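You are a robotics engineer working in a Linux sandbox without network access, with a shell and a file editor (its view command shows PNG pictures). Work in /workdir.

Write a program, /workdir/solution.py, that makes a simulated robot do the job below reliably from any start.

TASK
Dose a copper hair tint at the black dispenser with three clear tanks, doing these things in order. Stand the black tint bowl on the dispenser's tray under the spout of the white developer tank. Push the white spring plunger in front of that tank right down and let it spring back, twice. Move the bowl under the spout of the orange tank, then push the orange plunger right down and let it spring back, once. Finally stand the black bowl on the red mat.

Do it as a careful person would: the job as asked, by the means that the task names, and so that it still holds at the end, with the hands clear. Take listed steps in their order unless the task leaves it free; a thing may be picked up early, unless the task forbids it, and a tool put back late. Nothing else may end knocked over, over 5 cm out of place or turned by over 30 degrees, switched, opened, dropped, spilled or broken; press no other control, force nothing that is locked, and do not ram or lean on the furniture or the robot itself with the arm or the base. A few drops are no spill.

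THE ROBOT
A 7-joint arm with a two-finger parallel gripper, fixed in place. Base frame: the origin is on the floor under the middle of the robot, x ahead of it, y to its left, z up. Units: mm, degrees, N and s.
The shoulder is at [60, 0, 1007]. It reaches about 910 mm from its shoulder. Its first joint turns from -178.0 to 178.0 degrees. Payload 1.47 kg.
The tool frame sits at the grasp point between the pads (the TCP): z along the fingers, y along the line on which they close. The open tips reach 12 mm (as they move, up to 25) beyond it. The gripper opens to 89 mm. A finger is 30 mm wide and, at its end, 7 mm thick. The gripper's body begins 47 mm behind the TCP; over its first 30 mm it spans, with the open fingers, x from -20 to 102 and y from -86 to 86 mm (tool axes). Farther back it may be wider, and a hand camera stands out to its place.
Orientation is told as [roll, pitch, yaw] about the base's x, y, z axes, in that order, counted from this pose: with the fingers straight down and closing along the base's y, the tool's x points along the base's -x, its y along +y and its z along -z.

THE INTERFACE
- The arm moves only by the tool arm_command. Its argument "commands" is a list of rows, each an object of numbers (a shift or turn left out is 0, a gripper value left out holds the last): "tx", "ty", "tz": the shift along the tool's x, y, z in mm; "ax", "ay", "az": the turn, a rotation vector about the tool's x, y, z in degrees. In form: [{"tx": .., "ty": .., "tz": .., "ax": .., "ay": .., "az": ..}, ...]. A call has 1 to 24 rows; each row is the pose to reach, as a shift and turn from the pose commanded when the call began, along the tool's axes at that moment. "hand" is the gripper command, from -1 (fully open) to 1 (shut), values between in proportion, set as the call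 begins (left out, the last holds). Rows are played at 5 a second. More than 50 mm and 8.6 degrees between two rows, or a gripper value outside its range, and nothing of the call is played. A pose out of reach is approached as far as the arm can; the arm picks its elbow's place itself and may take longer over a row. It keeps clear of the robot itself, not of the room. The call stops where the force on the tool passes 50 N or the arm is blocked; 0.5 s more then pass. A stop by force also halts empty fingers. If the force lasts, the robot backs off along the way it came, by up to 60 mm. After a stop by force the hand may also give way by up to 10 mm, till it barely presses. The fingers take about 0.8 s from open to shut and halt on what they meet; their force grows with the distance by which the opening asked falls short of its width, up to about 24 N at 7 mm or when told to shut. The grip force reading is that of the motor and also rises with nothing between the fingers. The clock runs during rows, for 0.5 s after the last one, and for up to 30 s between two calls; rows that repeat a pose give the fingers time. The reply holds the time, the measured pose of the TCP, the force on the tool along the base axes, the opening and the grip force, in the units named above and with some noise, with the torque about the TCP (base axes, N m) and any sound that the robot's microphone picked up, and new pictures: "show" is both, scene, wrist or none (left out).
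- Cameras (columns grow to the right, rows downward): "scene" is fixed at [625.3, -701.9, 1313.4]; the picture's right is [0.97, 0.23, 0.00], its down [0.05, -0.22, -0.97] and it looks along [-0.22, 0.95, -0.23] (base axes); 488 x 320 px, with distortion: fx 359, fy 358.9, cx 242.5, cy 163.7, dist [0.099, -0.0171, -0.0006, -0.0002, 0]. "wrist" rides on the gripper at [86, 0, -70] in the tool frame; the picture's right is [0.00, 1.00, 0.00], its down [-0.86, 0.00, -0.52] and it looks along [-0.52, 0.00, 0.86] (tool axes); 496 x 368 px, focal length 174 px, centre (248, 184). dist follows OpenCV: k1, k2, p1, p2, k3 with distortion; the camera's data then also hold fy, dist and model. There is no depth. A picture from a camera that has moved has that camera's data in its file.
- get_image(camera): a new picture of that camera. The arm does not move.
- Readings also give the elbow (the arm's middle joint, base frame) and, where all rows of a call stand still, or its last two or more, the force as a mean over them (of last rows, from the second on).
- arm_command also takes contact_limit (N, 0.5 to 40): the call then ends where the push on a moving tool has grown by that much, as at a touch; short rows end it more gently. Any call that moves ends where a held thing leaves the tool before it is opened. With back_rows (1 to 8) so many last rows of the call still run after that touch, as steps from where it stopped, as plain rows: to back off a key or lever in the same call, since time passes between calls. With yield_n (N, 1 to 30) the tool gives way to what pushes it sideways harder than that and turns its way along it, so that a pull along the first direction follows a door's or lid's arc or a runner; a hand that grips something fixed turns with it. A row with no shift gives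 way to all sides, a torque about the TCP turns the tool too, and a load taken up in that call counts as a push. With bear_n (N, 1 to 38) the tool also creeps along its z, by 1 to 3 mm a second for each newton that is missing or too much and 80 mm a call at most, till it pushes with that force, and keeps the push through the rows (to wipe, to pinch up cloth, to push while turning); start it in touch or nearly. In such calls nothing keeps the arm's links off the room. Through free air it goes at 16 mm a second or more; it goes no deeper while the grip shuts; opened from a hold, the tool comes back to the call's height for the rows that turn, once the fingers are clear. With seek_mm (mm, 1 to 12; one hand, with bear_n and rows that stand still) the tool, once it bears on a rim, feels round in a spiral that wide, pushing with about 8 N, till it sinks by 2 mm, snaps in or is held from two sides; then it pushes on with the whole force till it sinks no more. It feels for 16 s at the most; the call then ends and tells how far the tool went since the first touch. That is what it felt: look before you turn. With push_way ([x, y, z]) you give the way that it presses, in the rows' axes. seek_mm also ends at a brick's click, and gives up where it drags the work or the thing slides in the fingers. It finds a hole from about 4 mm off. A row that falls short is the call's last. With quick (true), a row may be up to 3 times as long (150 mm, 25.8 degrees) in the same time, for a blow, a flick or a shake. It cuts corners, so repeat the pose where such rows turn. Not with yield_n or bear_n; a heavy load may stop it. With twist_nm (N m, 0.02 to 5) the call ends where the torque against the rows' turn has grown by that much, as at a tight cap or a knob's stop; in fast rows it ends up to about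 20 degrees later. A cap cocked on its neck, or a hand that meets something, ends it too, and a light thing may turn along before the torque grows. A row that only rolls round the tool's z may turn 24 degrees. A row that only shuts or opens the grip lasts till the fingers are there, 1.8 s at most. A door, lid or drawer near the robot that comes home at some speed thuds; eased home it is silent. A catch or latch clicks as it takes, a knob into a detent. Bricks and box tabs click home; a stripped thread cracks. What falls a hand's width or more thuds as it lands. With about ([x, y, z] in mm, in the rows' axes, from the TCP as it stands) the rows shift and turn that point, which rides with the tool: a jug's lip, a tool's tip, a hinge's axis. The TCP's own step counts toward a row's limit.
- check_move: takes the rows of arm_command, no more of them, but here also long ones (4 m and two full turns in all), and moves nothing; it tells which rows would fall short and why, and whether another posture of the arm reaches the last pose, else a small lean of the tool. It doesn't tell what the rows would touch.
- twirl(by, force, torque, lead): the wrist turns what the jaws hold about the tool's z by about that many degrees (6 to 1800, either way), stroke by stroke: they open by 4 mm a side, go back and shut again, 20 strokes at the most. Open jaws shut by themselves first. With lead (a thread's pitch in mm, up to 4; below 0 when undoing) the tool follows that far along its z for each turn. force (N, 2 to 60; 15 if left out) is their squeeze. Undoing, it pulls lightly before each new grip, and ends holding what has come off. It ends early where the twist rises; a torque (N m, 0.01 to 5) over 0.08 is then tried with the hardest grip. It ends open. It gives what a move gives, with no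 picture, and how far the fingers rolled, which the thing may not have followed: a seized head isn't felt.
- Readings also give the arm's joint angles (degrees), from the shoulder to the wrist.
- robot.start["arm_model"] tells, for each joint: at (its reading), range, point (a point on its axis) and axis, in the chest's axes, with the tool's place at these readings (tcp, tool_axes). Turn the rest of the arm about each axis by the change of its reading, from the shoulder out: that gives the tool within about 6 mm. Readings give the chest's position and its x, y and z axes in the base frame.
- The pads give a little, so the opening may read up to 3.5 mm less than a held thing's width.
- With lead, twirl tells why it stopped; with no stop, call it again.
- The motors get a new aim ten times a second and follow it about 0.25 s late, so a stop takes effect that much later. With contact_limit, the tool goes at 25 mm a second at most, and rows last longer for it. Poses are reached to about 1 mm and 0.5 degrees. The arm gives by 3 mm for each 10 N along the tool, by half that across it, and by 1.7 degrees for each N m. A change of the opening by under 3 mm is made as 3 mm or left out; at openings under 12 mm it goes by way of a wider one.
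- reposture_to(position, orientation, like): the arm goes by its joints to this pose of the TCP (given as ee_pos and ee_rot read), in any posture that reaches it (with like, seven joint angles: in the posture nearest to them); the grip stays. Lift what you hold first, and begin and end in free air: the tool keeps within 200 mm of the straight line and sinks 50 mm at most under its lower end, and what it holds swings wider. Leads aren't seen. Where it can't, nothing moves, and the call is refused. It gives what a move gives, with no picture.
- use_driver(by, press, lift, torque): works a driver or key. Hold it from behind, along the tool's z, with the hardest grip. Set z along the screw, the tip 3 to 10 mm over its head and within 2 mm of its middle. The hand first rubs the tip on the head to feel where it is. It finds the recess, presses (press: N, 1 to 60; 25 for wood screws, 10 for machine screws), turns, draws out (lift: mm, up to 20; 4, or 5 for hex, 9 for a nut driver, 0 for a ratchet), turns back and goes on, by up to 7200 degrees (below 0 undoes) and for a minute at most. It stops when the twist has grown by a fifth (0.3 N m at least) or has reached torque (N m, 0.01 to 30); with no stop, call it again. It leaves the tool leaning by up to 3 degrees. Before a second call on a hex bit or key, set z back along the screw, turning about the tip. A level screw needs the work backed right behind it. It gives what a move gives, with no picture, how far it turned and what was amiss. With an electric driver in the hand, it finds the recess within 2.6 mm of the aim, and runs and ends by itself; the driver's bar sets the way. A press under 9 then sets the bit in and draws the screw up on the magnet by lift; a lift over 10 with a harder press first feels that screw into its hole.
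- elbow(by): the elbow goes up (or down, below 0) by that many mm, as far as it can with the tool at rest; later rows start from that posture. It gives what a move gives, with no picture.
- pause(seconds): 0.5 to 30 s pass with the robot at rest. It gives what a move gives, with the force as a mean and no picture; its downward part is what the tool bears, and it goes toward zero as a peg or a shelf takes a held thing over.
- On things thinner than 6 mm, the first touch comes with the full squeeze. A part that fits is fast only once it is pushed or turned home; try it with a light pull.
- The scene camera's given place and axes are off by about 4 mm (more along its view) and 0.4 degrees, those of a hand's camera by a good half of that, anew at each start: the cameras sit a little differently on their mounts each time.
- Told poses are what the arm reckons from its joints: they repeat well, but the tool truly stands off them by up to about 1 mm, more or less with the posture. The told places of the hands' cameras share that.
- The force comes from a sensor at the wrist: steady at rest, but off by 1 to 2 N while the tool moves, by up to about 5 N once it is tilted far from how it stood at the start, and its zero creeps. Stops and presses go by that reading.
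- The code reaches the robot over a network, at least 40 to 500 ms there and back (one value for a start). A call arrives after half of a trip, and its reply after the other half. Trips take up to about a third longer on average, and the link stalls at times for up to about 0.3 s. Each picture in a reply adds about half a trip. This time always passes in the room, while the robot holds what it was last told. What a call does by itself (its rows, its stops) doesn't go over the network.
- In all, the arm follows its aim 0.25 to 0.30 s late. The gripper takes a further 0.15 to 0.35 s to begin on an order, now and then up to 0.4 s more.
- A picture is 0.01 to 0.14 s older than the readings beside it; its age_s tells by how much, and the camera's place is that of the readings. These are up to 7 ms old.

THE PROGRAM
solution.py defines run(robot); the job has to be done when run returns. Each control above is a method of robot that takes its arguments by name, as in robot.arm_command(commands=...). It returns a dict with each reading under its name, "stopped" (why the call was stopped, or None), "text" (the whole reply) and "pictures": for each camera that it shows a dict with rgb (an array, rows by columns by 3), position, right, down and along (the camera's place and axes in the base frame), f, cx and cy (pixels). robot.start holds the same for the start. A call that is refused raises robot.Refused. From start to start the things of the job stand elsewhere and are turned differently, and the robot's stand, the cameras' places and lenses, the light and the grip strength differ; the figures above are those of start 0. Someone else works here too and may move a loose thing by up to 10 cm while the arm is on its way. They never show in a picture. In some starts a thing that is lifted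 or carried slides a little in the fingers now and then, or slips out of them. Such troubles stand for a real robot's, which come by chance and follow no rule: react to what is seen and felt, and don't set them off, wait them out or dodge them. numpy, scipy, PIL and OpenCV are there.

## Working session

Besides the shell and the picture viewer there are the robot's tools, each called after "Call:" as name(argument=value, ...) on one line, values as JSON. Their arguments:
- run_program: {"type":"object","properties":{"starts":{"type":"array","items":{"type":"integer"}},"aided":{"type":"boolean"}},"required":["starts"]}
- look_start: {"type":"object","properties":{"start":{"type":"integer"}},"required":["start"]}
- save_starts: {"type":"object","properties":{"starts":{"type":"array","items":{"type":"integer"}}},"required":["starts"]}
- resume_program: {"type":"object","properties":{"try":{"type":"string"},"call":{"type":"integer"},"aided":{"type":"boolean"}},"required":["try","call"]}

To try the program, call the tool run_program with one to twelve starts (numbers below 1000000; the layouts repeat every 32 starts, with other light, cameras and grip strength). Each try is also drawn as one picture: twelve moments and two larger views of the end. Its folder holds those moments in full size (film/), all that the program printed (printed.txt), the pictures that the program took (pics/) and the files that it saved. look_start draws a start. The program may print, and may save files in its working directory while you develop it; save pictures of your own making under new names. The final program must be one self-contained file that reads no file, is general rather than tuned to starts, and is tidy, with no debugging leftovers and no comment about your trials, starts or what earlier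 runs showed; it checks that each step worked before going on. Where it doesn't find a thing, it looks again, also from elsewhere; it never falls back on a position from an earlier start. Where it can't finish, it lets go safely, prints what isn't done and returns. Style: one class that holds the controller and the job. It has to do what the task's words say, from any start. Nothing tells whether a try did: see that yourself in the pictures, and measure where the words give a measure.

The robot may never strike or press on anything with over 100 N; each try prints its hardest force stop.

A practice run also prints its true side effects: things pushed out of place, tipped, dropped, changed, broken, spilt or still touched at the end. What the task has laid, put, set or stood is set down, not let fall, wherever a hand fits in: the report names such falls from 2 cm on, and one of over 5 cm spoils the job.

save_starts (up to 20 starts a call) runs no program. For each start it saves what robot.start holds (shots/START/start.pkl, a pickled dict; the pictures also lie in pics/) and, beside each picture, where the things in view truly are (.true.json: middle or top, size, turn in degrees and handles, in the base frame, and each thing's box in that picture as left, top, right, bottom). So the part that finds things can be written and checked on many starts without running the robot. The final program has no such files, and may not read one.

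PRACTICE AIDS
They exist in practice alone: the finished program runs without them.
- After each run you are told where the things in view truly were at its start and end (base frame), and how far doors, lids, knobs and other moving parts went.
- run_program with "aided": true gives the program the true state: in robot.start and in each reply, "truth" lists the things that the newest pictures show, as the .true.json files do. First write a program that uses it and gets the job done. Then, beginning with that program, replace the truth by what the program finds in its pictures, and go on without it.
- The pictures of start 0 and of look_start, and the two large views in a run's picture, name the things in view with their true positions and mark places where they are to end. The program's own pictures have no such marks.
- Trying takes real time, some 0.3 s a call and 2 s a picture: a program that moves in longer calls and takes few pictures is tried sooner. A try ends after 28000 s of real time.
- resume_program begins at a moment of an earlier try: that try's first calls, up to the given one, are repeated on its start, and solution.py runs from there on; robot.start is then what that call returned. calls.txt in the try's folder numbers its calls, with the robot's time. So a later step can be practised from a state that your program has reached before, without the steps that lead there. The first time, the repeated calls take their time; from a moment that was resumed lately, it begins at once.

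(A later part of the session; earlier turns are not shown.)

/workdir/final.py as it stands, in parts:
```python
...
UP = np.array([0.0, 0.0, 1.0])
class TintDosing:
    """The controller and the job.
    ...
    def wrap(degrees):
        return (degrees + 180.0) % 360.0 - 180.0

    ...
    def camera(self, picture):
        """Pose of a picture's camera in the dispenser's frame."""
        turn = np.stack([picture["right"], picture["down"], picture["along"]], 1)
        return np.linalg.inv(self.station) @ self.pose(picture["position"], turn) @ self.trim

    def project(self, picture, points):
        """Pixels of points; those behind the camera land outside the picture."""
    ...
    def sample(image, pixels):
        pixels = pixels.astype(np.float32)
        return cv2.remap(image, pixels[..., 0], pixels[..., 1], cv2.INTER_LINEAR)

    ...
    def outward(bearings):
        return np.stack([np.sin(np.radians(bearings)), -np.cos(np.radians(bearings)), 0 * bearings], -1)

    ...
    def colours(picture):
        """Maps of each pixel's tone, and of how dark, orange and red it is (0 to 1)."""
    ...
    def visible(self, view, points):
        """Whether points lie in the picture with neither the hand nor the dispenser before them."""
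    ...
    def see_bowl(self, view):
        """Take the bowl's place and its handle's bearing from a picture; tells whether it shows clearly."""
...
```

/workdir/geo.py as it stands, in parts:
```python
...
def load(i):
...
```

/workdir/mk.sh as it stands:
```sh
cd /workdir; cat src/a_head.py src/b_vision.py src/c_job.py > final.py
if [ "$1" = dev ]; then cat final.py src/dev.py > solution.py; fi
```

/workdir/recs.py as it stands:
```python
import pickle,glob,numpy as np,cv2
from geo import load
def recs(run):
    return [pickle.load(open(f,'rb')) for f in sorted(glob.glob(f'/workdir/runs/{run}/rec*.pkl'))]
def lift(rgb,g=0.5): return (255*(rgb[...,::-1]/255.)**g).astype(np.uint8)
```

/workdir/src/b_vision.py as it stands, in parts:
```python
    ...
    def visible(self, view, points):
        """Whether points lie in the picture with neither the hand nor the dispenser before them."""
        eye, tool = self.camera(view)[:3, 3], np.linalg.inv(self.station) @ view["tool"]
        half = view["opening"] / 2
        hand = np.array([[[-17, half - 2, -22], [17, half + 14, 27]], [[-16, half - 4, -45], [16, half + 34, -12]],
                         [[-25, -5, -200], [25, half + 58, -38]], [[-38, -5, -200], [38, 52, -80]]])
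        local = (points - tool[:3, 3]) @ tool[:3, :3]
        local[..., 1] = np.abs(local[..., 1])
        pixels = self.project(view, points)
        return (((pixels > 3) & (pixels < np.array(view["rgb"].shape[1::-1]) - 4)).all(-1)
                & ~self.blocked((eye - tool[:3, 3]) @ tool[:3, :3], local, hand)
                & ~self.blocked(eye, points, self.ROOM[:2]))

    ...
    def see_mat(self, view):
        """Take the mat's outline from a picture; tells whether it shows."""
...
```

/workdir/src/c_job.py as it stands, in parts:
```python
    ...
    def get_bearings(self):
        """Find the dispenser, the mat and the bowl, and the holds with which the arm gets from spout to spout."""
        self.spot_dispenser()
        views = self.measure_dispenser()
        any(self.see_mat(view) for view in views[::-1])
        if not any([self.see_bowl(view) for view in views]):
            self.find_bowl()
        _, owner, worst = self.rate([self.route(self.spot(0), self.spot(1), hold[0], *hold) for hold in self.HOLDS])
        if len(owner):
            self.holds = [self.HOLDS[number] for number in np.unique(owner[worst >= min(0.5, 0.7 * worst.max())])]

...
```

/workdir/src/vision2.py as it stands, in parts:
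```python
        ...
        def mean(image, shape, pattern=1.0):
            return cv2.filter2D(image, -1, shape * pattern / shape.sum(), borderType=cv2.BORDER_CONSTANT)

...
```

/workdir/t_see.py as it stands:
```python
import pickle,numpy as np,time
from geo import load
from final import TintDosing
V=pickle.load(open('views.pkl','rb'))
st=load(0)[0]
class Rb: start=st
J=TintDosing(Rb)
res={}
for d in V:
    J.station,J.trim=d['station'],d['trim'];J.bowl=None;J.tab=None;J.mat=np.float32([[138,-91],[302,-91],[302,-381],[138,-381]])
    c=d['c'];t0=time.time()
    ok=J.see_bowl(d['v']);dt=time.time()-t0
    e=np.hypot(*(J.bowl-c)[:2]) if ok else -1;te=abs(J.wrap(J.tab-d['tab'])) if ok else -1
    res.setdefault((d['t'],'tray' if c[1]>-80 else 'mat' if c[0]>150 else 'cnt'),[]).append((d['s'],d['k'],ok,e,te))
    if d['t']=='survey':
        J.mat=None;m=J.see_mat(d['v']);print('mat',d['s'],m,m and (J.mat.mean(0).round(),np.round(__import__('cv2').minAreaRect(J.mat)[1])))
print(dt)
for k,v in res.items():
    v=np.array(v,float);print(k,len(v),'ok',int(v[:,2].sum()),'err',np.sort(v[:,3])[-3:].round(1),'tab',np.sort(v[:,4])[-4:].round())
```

View /workdir/v/tab.png

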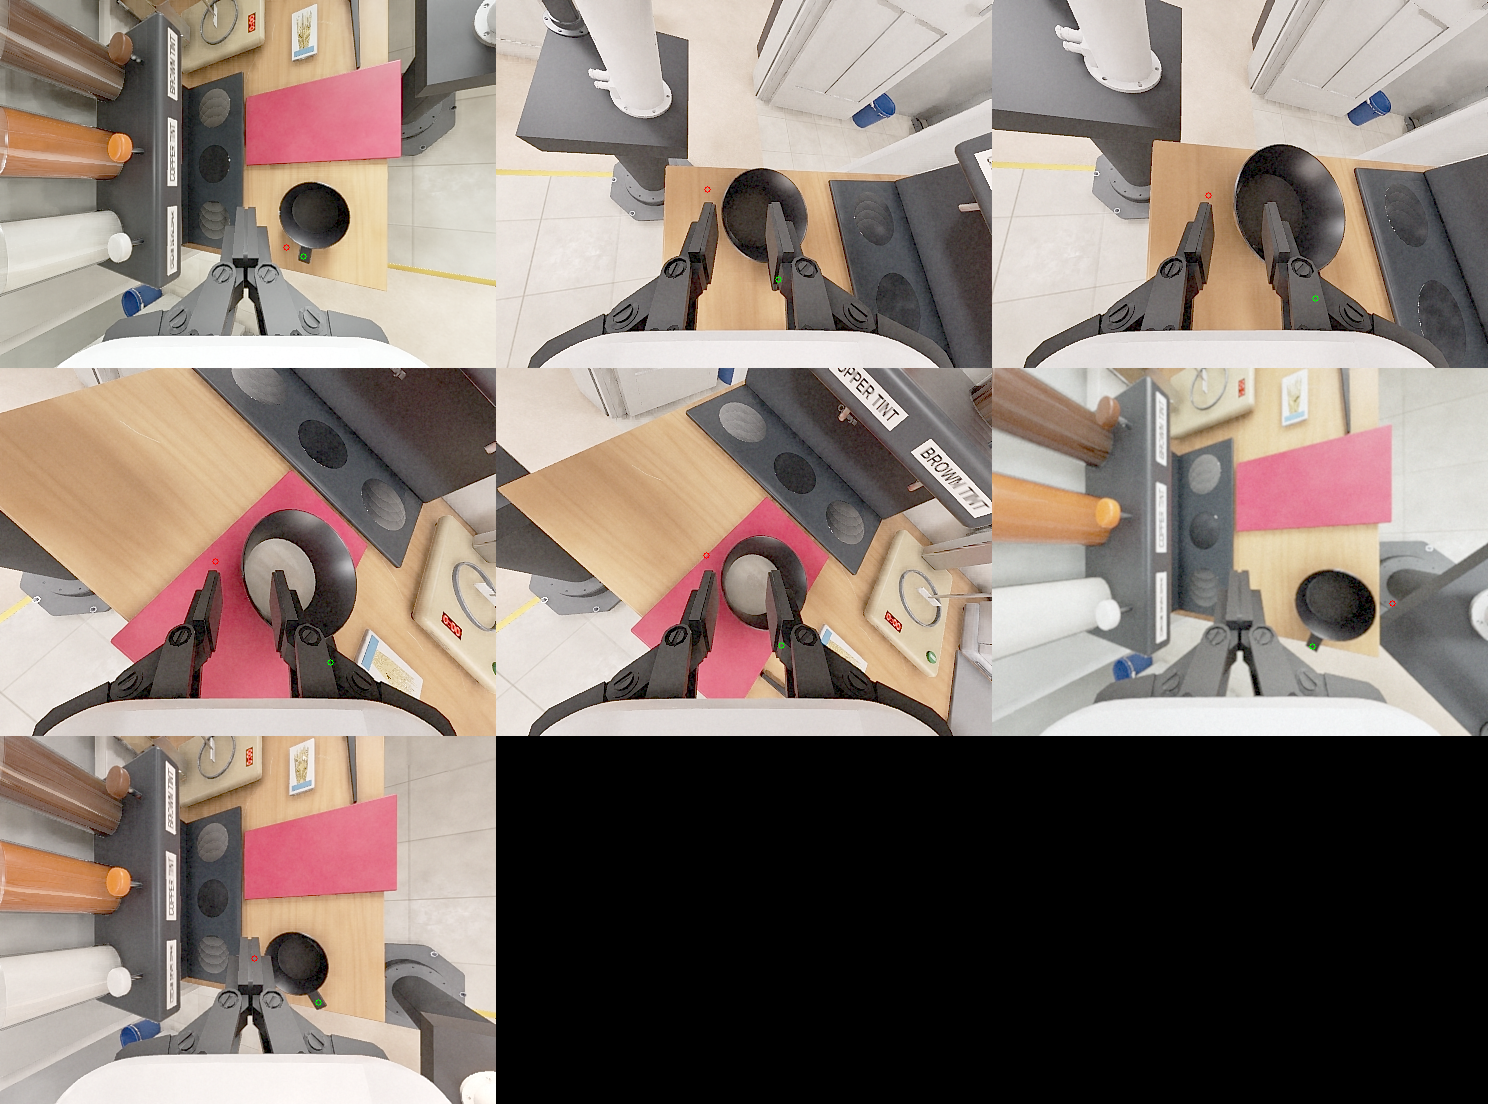

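```bash
cd /workdir; cat > t_tab2.py <<'EOF'
import pickle,numpy as np,time,cv2
from geo import load
from final import TintDosing,UP
from recs import lift
V=pickle.load(open('views.pkl','rb'))
st=load(0)[0]
class Rb: start=st
self=J=TintDosing(Rb)
ims=[]
for d in V:
    J.station,J.trim=d['station'],d['trim'];J.bowl=None;J.tab=None;J.mat=np.float32([[138,-91],[302,-91],[302,-381],[138,-381]])
    c=d['c']
    if c[1]>-80 or d['t']!='survey': continue
    view=d['v']
    ok=J.see_bowl(view)
    if not ok: continue
    bearings, maps = np.arange(-180, 180, 2), self.colours(view)
    out = self.outward(bearings)[:, None]
    strips = [self.bowl + (self.RIM_H - 4) * UP + np.arange(68, 87, 3)[:, None] * out + aside * np.cross(UP, out) for aside in (-15, -5, 5, 15)]
    tone = [self.sample(maps["tone"], self.project(view, strip)).mean(1) for strip in strips]
    dark = self.sample(maps["dark"], self.project(view, (strips[1] + strips[2]) / 2)).mean(1)
    left, right, within = np.abs(tone[0] - tone[1]), np.abs(tone[3] - tone[2]), np.abs(tone[1] - tone[2])
    match = dark * np.sqrt(left * right) / (np.sqrt(left * right) + within + 0.15)
    vis=np.mean(self.visible(view, np.array(strips)), (0, 2))
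    i=np.abs(J.wrap(bearings-d['tab'])).argmin()
    print(d['s'],d['k'],'vis %.2f dark %.2f match %.2f'%(vis[i],dark[i],match[i-2:i+3].max()),np.round([t[i] for t in tone],2),'other %.2f'%(match*(vis>.8))[np.abs(J.wrap(bearings-d['tab']))>20].max())
    o=J.outward(np.array(d['tab']*1.0));a=np.cross(UP,o)
    pts=J.bowl+46*UP+np.arange(40,110,.5)[:,None,None]*o+np.arange(-35,35,.5)[None,:,None]*a
    ims.append(J.sample(lift(view['rgb']),J.project(view,pts)))
ims+=[ims[0]*0]*(-len(ims)%6)
cv2.imwrite('v/tab.png',np.vstack([np.hstack(ims[i:i+6]) for i in range(0,len(ims),6)]))
EOF
python t_tab2.py
```

```text
3 0 vis 0.04 dark 1.00 match 0.73 [0.79 0.36 0.36 0.79] other 0.02
3 1 vis 1.00 dark 1.00 match 0.72 [0.81 0.34 0.36 0.79] other 0.05
5 0 vis 1.00 dark 1.00 match 0.76 [0.91 0.39 0.37 0.86] other 0.00
5 1 vis 1.00 dark 1.00 match 0.78 [0.99 0.41 0.4  0.93] other 0.46
9 0 vis 0.18 dark 0.89 match 0.67 [0.86 0.45 0.45 0.98] other 0.28
9 1 vis 1.00 dark 0.96 match 0.74 [0.92 0.43 0.43 0.99] other 0.29
24 1 vis 1.00 dark 1.00 match 0.77 [1.   0.39 0.41 0.96] other 0.00
25 0 vis 1.00 dark 1.00 match 0.77 [0.99 0.43 0.41 0.95] other 0.04
25 1 vis 1.00 dark 1.00 match 0.75 [1.04 0.55 0.54 1.02] other 0.00
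27 0 vis 0.00 dark 1.00 match 0.77 [0.94 0.41 0.4  0.91] other 0.00
27 1 vis 1.00 dark 1.00 match 0.77 [0.9  0.39 0.4  0.94] other 0.00
12 1 vis 1.00 dark 1.00 match 0.77 [0.87 0.37 0.38 0.88] other 0.00
```

View /workdir/v/tab.png

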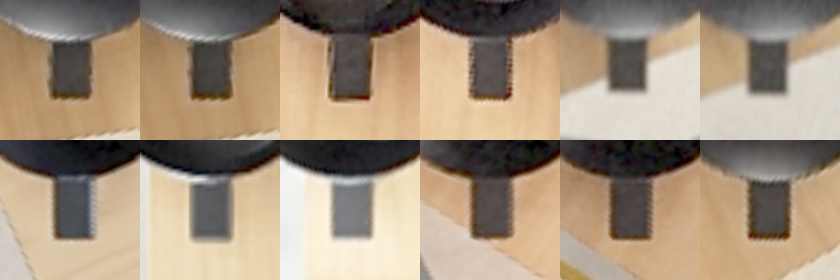

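```bash
cd /workdir; cat > t_mask.py <<'EOF'
import pickle,numpy as np,time,cv2,sys
from geo import load
from final import TintDosing,UP
from recs import lift
V=pickle.load(open('views.pkl','rb'))
st=load(0)[0]
class Rb: start=st
self=J=TintDosing(Rb)
ims=[]
sel=[[d for d in V if d['t']=='survey' and d['s']==s][0] for s in (27,9)]+[[d for d in V if d['t']=='overlook' and d['s']==s][0] for s in (5,25)]
for d in sel:
    J.station,J.trim=d['station'],d['trim'];v=d['v'];print(v['opening'])
    cam=J.camera(v);u,w=np.meshgrid(np.arange(496)+.5,np.arange(368)+.5)
    pts=cam[:3,3]+np.stack([(u-v['cx'])/v['f'],(w-v['cy'])/v['f'],1+0*u],-1)@cam[:3,:3].T*170
    J.ROOM=TintDosing.ROOM+5000
    m=J.visible(v,pts)
    im=cv2.resize(lift(v['rgb']),None,fx=1.5,fy=1.5);m=cv2.resize(m.astype(np.uint8),None,fx=1.5,fy=1.5)
    cv2.drawContours(im,cv2.findContours(m,cv2.RETR_LIST,cv2.CHAIN_APPROX_NONE)[0],-1,(0,255,0),1)
    ims.append(im)
cv2.imwrite('v/tab.png',np.vstack([np.hstack(ims[i:i+2]) for i in range(0,len(ims),2)]))
EOF
python t_mask.py
```

```text
0.0
0.0
34.0
34.0
```

View /workdir/v/tab.png

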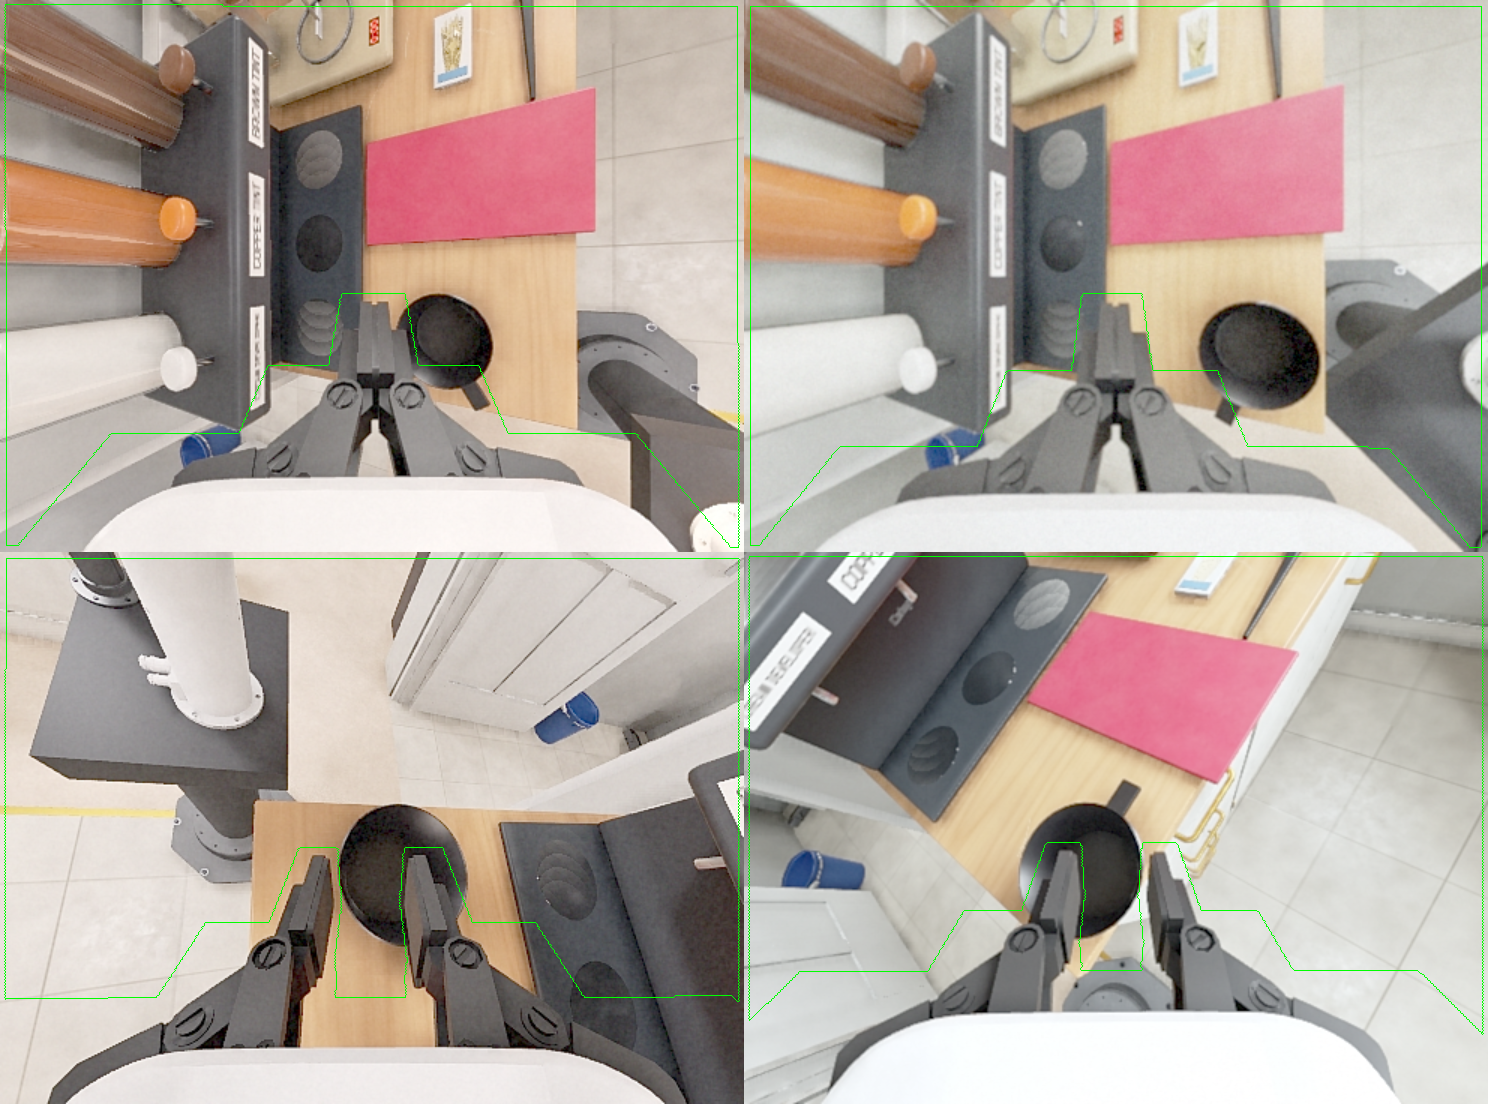

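```bash
cd /workdir; python - <<'EOF'
p='src/b_vision.py';s=open(p).read()
old=s[s.index("        hand = np.array([[[-17, half"):s.index("        local = (points - tool[:3, 3])")]
new='''        hand = np.array([[[-16, half - 2, -22], [16, half + 13, 27]], [[-15, half - 4, -45], [15, half + 21, -16]],
                         [[-15, half - 4, -60], [15, half + 29, -31]], [[-20, -5, -200], [20, 66, -45]]])
'''
s=s.replace(old,new);open(p,'w').write(s)
p='src/c_job.py';s=open(p).read()
s=s.replace("any(self.see_mat(view) for view in views[::-1])","any(self.see_mat(view) for view in views)");open(p,'w').write(s)
EOF
sh mk.sh dev; python t_mask.py; python t_see.py | tail -9
```

```text
0.0
0.0
34.0
34.0
('survey', 'cnt') 14 ok 12 err [1.9 2.1 2.6] tab [1. 1. 1. 1.]
('overlook', 'cnt') 7 ok 7 err [2.2 2.2 2.7] tab [  1.   1.   1. 116.]
('backed', 'cnt') 7 ok 7 err [1.7 2.4 2.6] tab [  1.   1.   2. 100.]
('backed2', 'tray') 13 ok 13 err [2.2 2.7 4.1] tab [ 69. 104. 117. 124.]
('overlook2', 'tray') 13 ok 13 err [2.3 4.  4. ] tab [ 11.  29.  93. 114.]
('overlook', 'tray') 13 ok 13 err [2.6 4.2 4.6] tab [ 11.  19.  29. 158.]
('backed', 'tray') 12 ok 12 err [2.4 2.9 3. ] tab [ 65. 102. 117. 156.]
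('backed2', 'mat') 6 ok 6 err [1.7 1.8 1.9] tab [  1.   2.   2. 109.]
('overlook2', 'mat') 6 ok 6 err [1.6 2.  2.6] tab [  0.   1.   1. 119.]
```

View /workdir/v/tab.png

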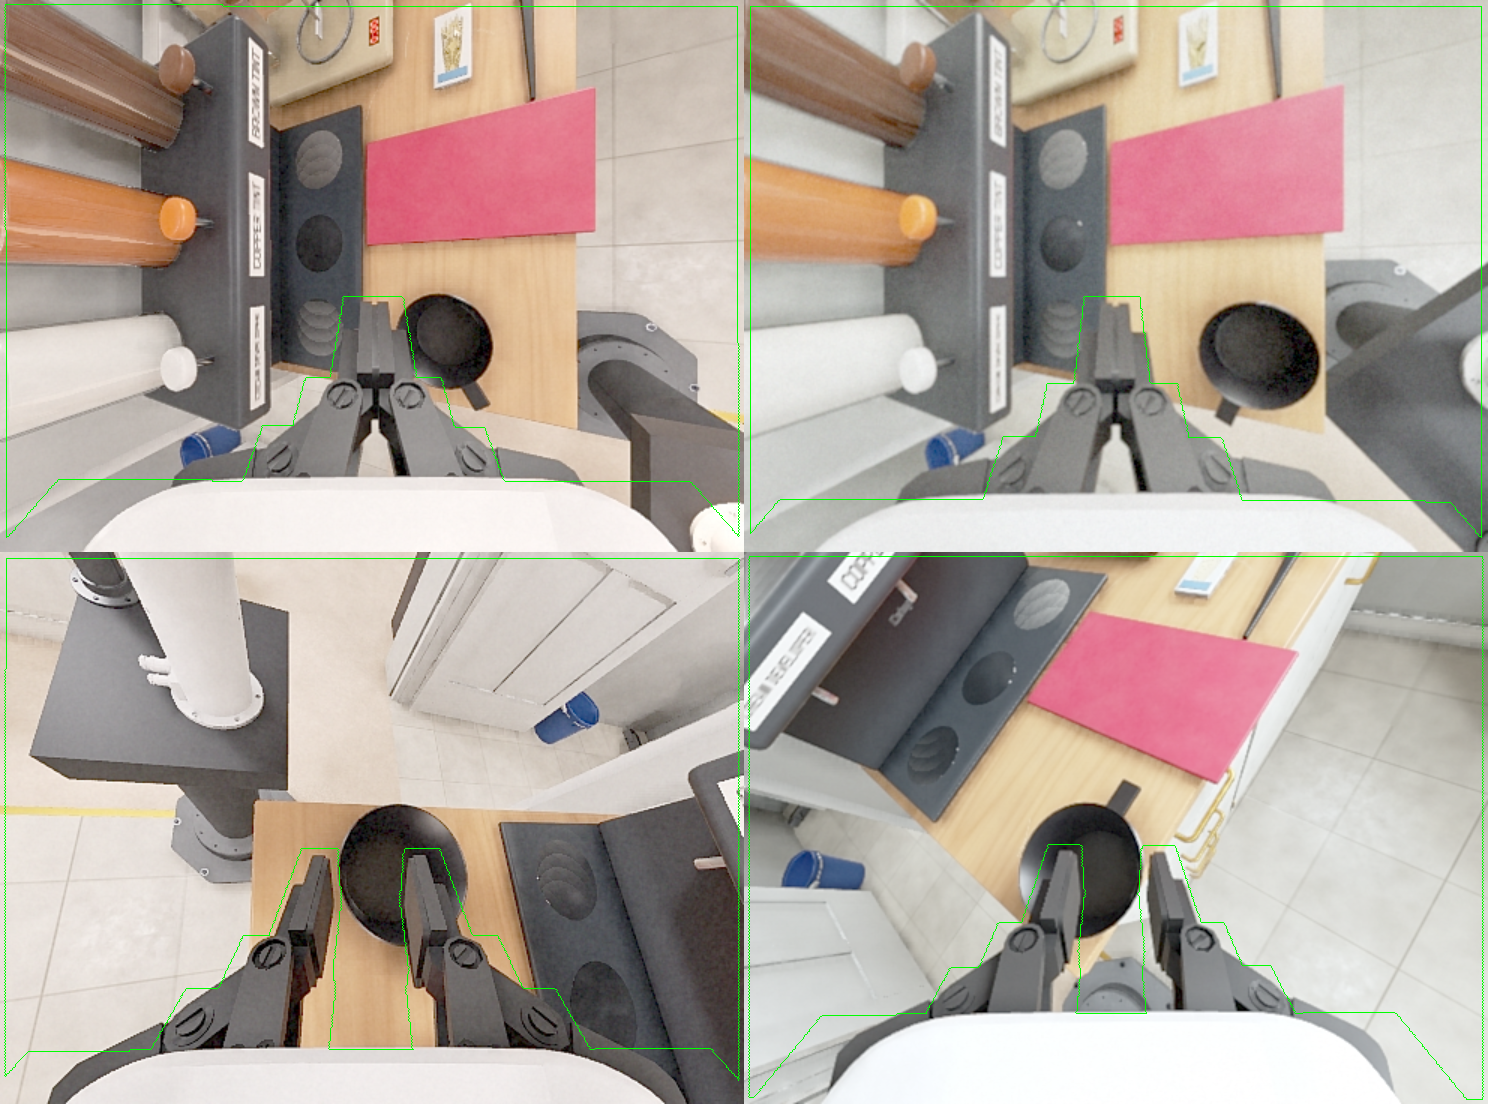

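```bash
cd /workdir; python - <<'EOF'
p='src/b_vision.py';s=open(p).read()
s=s.replace("[[-20, -5, -200], [20, 66, -45]]])","[[-20, -5, -200], [20, 66, -45]],\n                         [[-18, -5, -200], [18, 100, -50]]])");open(p,'w').write(s)
EOF
sh mk.sh dev
```

```text
(no output)
```

Call:
run_program(starts=[64,66])

```text
start 64: the program ran to its end; ended at 208 s after 101 calls; force stops 0; side effects: none; picture: runs/006_start64/film.png
truly, at the start (base frame, mm): tint bowl middle [357.0, 121.0, 905.0], turned 150.0 degrees; tray under the cream developer spout top [580.0, 332.0, 892.0], turned -45.0 degrees; cream developer pump middle [580.0, 332.0, 1113.0], slid to -0.0 (shut 0.0, open 22.0); tray under the copper tint spout top [682.0, 230.0, 892.0], turned -45.0 degrees; copper tint pump middle [682.0, 230.0, 1113.0], slid to -0.0 (shut 0.0, open 22.0); heat mat middle [568.0, 10.0, 883.0], turned -45.0 degrees
truly, at the end (base frame, mm): tint bowl middle [562.0, 24.0, 912.0], turned 109.0 degrees; tray under the cream developer spout top [580.0, 332.0, 892.0], turned -45.0 degrees; cream developer pump middle [580.0, 332.0, 1113.0], slid to -0.0 (shut 0.0, open 22.0); tray under the copper tint spout top [682.0, 230.0, 892.0], turned -45.0 degrees; copper tint pump middle [682.0, 230.0, 1113.0], slid to -0.0 (shut 0.0, open 22.0); heat mat middle [568.0, 10.0, 883.0], turned -45.0 degrees; brown tint pump middle [785.0, 127.0, 1113.0], slid to -0.0 (shut 0.0, open 22.0); tint dispenser middle [707.0, 255.0, 1072.0], turned -45.0 degrees
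truly, parts that move: cream developer pump slides from 0 (shut) to 22 (open) mm: -0 at the start, -0 to 22 on the way, -0 at the end; copper tint pump slides from 0 (shut) to 22 (open) mm: -0 at the start, -0 to 22 on the way, -0 at the end; brown tint pump slides from 0 (shut) to 22 (open) mm: -0 at the start, -0 to -0 on the way, -0 at the end; tinting chest first drawer slides from 0 (shut) to 376 (open) mm: 0 at the start, 0 to 0 on the way, 0 at the end; tint mixer paddle turns from 0 (shut) to 360 (open) degrees: -0 at the start, -0 to -0 on the way, -0 at the end; tint mixer head slides from 0 (shut) to 105 (open) mm: -0 at the start, -0 to -0 on the way, -0 at the end; tint mixer start button slides from 0 (shut) to 2 (open) mm: -0 at the start, -0 to -0 on the way, -0 at the end
The tint is dosed and the bowl stands on the mat.
clock 207.5 calls 101 cpu 21

start 66: the program ran to its end; ended at 208 s after 98 calls; force stops 0; side effects: none; picture: runs/006_start66/film.png
truly, at the start (base frame, mm): tint bowl middle [235.0, 401.0, 905.0], turned 85.0 degrees; tray under the cream developer spout top [225.0, 695.0, 892.0], turned 0.0 degrees; cream developer pump middle [225.0, 695.0, 1113.0], slid to -0.0 (shut 0.0, open 22.0); tray under the copper tint spout top [370.0, 695.0, 892.0], turned 0.0 degrees; copper tint pump middle [370.0, 695.0, 1113.0], slid to -0.0 (shut 0.0, open 22.0); heat mat middle [445.0, 459.0, 883.0], turned 0.0 degrees
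truly, at the end (base frame, mm): tint bowl middle [461.0, 457.0, 912.0], turned -7.0 degrees; tray under the cream developer spout top [225.0, 695.0, 892.0], turned 0.0 degrees; cream developer pump middle [225.0, 695.0, 1113.0], slid to -0.0 (shut 0.0, open 22.0); tray under the copper tint spout top [370.0, 695.0, 892.0], turned 0.0 degrees; copper tint pump middle [370.0, 695.0, 1113.0], slid to -0.0 (shut 0.0, open 22.0); heat mat middle [445.0, 459.0, 883.0], turned 0.0 degrees; brown tint pump middle [515.0, 695.0, 1113.0], slid to -0.0 (shut 0.0, open 22.0); tint dispenser middle [370.0, 730.0, 1072.0], turned 0.0 degrees; test strand tile middle [630.0, 470.0, 883.0], turned 0.0 degrees
truly, parts that move: cream developer pump slides from 0 (shut) to 22 (open) mm: -0 at the start, -0 to 22 on the way, -0 at the end; copper tint pump slides from 0 (shut) to 22 (open) mm: -0 at the start, -0 to 22 on the way, -0 at the end; brown tint pump slides from 0 (shut) to 22 (open) mm: -0 at the start, -0 to -0 on the way, -0 at the end; tinting chest first drawer slides from 0 (shut) to 376 (open) mm: 0 at the start, 0 to 0 on the way, 0 at the end; tint mixer paddle turns from 0 (shut) to 360 (open) degrees: -0 at the start, -0 to -0 on the way, -0 at the end; tint mixer head slides from 0 (shut) to 105 (open) mm: -0 at the start, -0 to -0 on the way, -0 at the end; tinting chest second drawer slides from 0 (shut) to 376 (open) mm: 0 at the start, 0 to 0 on the way, 0 at the end; tint mixer start button slides from 0 (shut) to 2 (open) mm: -0 at the start, -0 to -0 on the way, -0 at the end
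The tint is dosed and the bowl stands on the mat.
clock 207.9 calls 98 cpu 23
```

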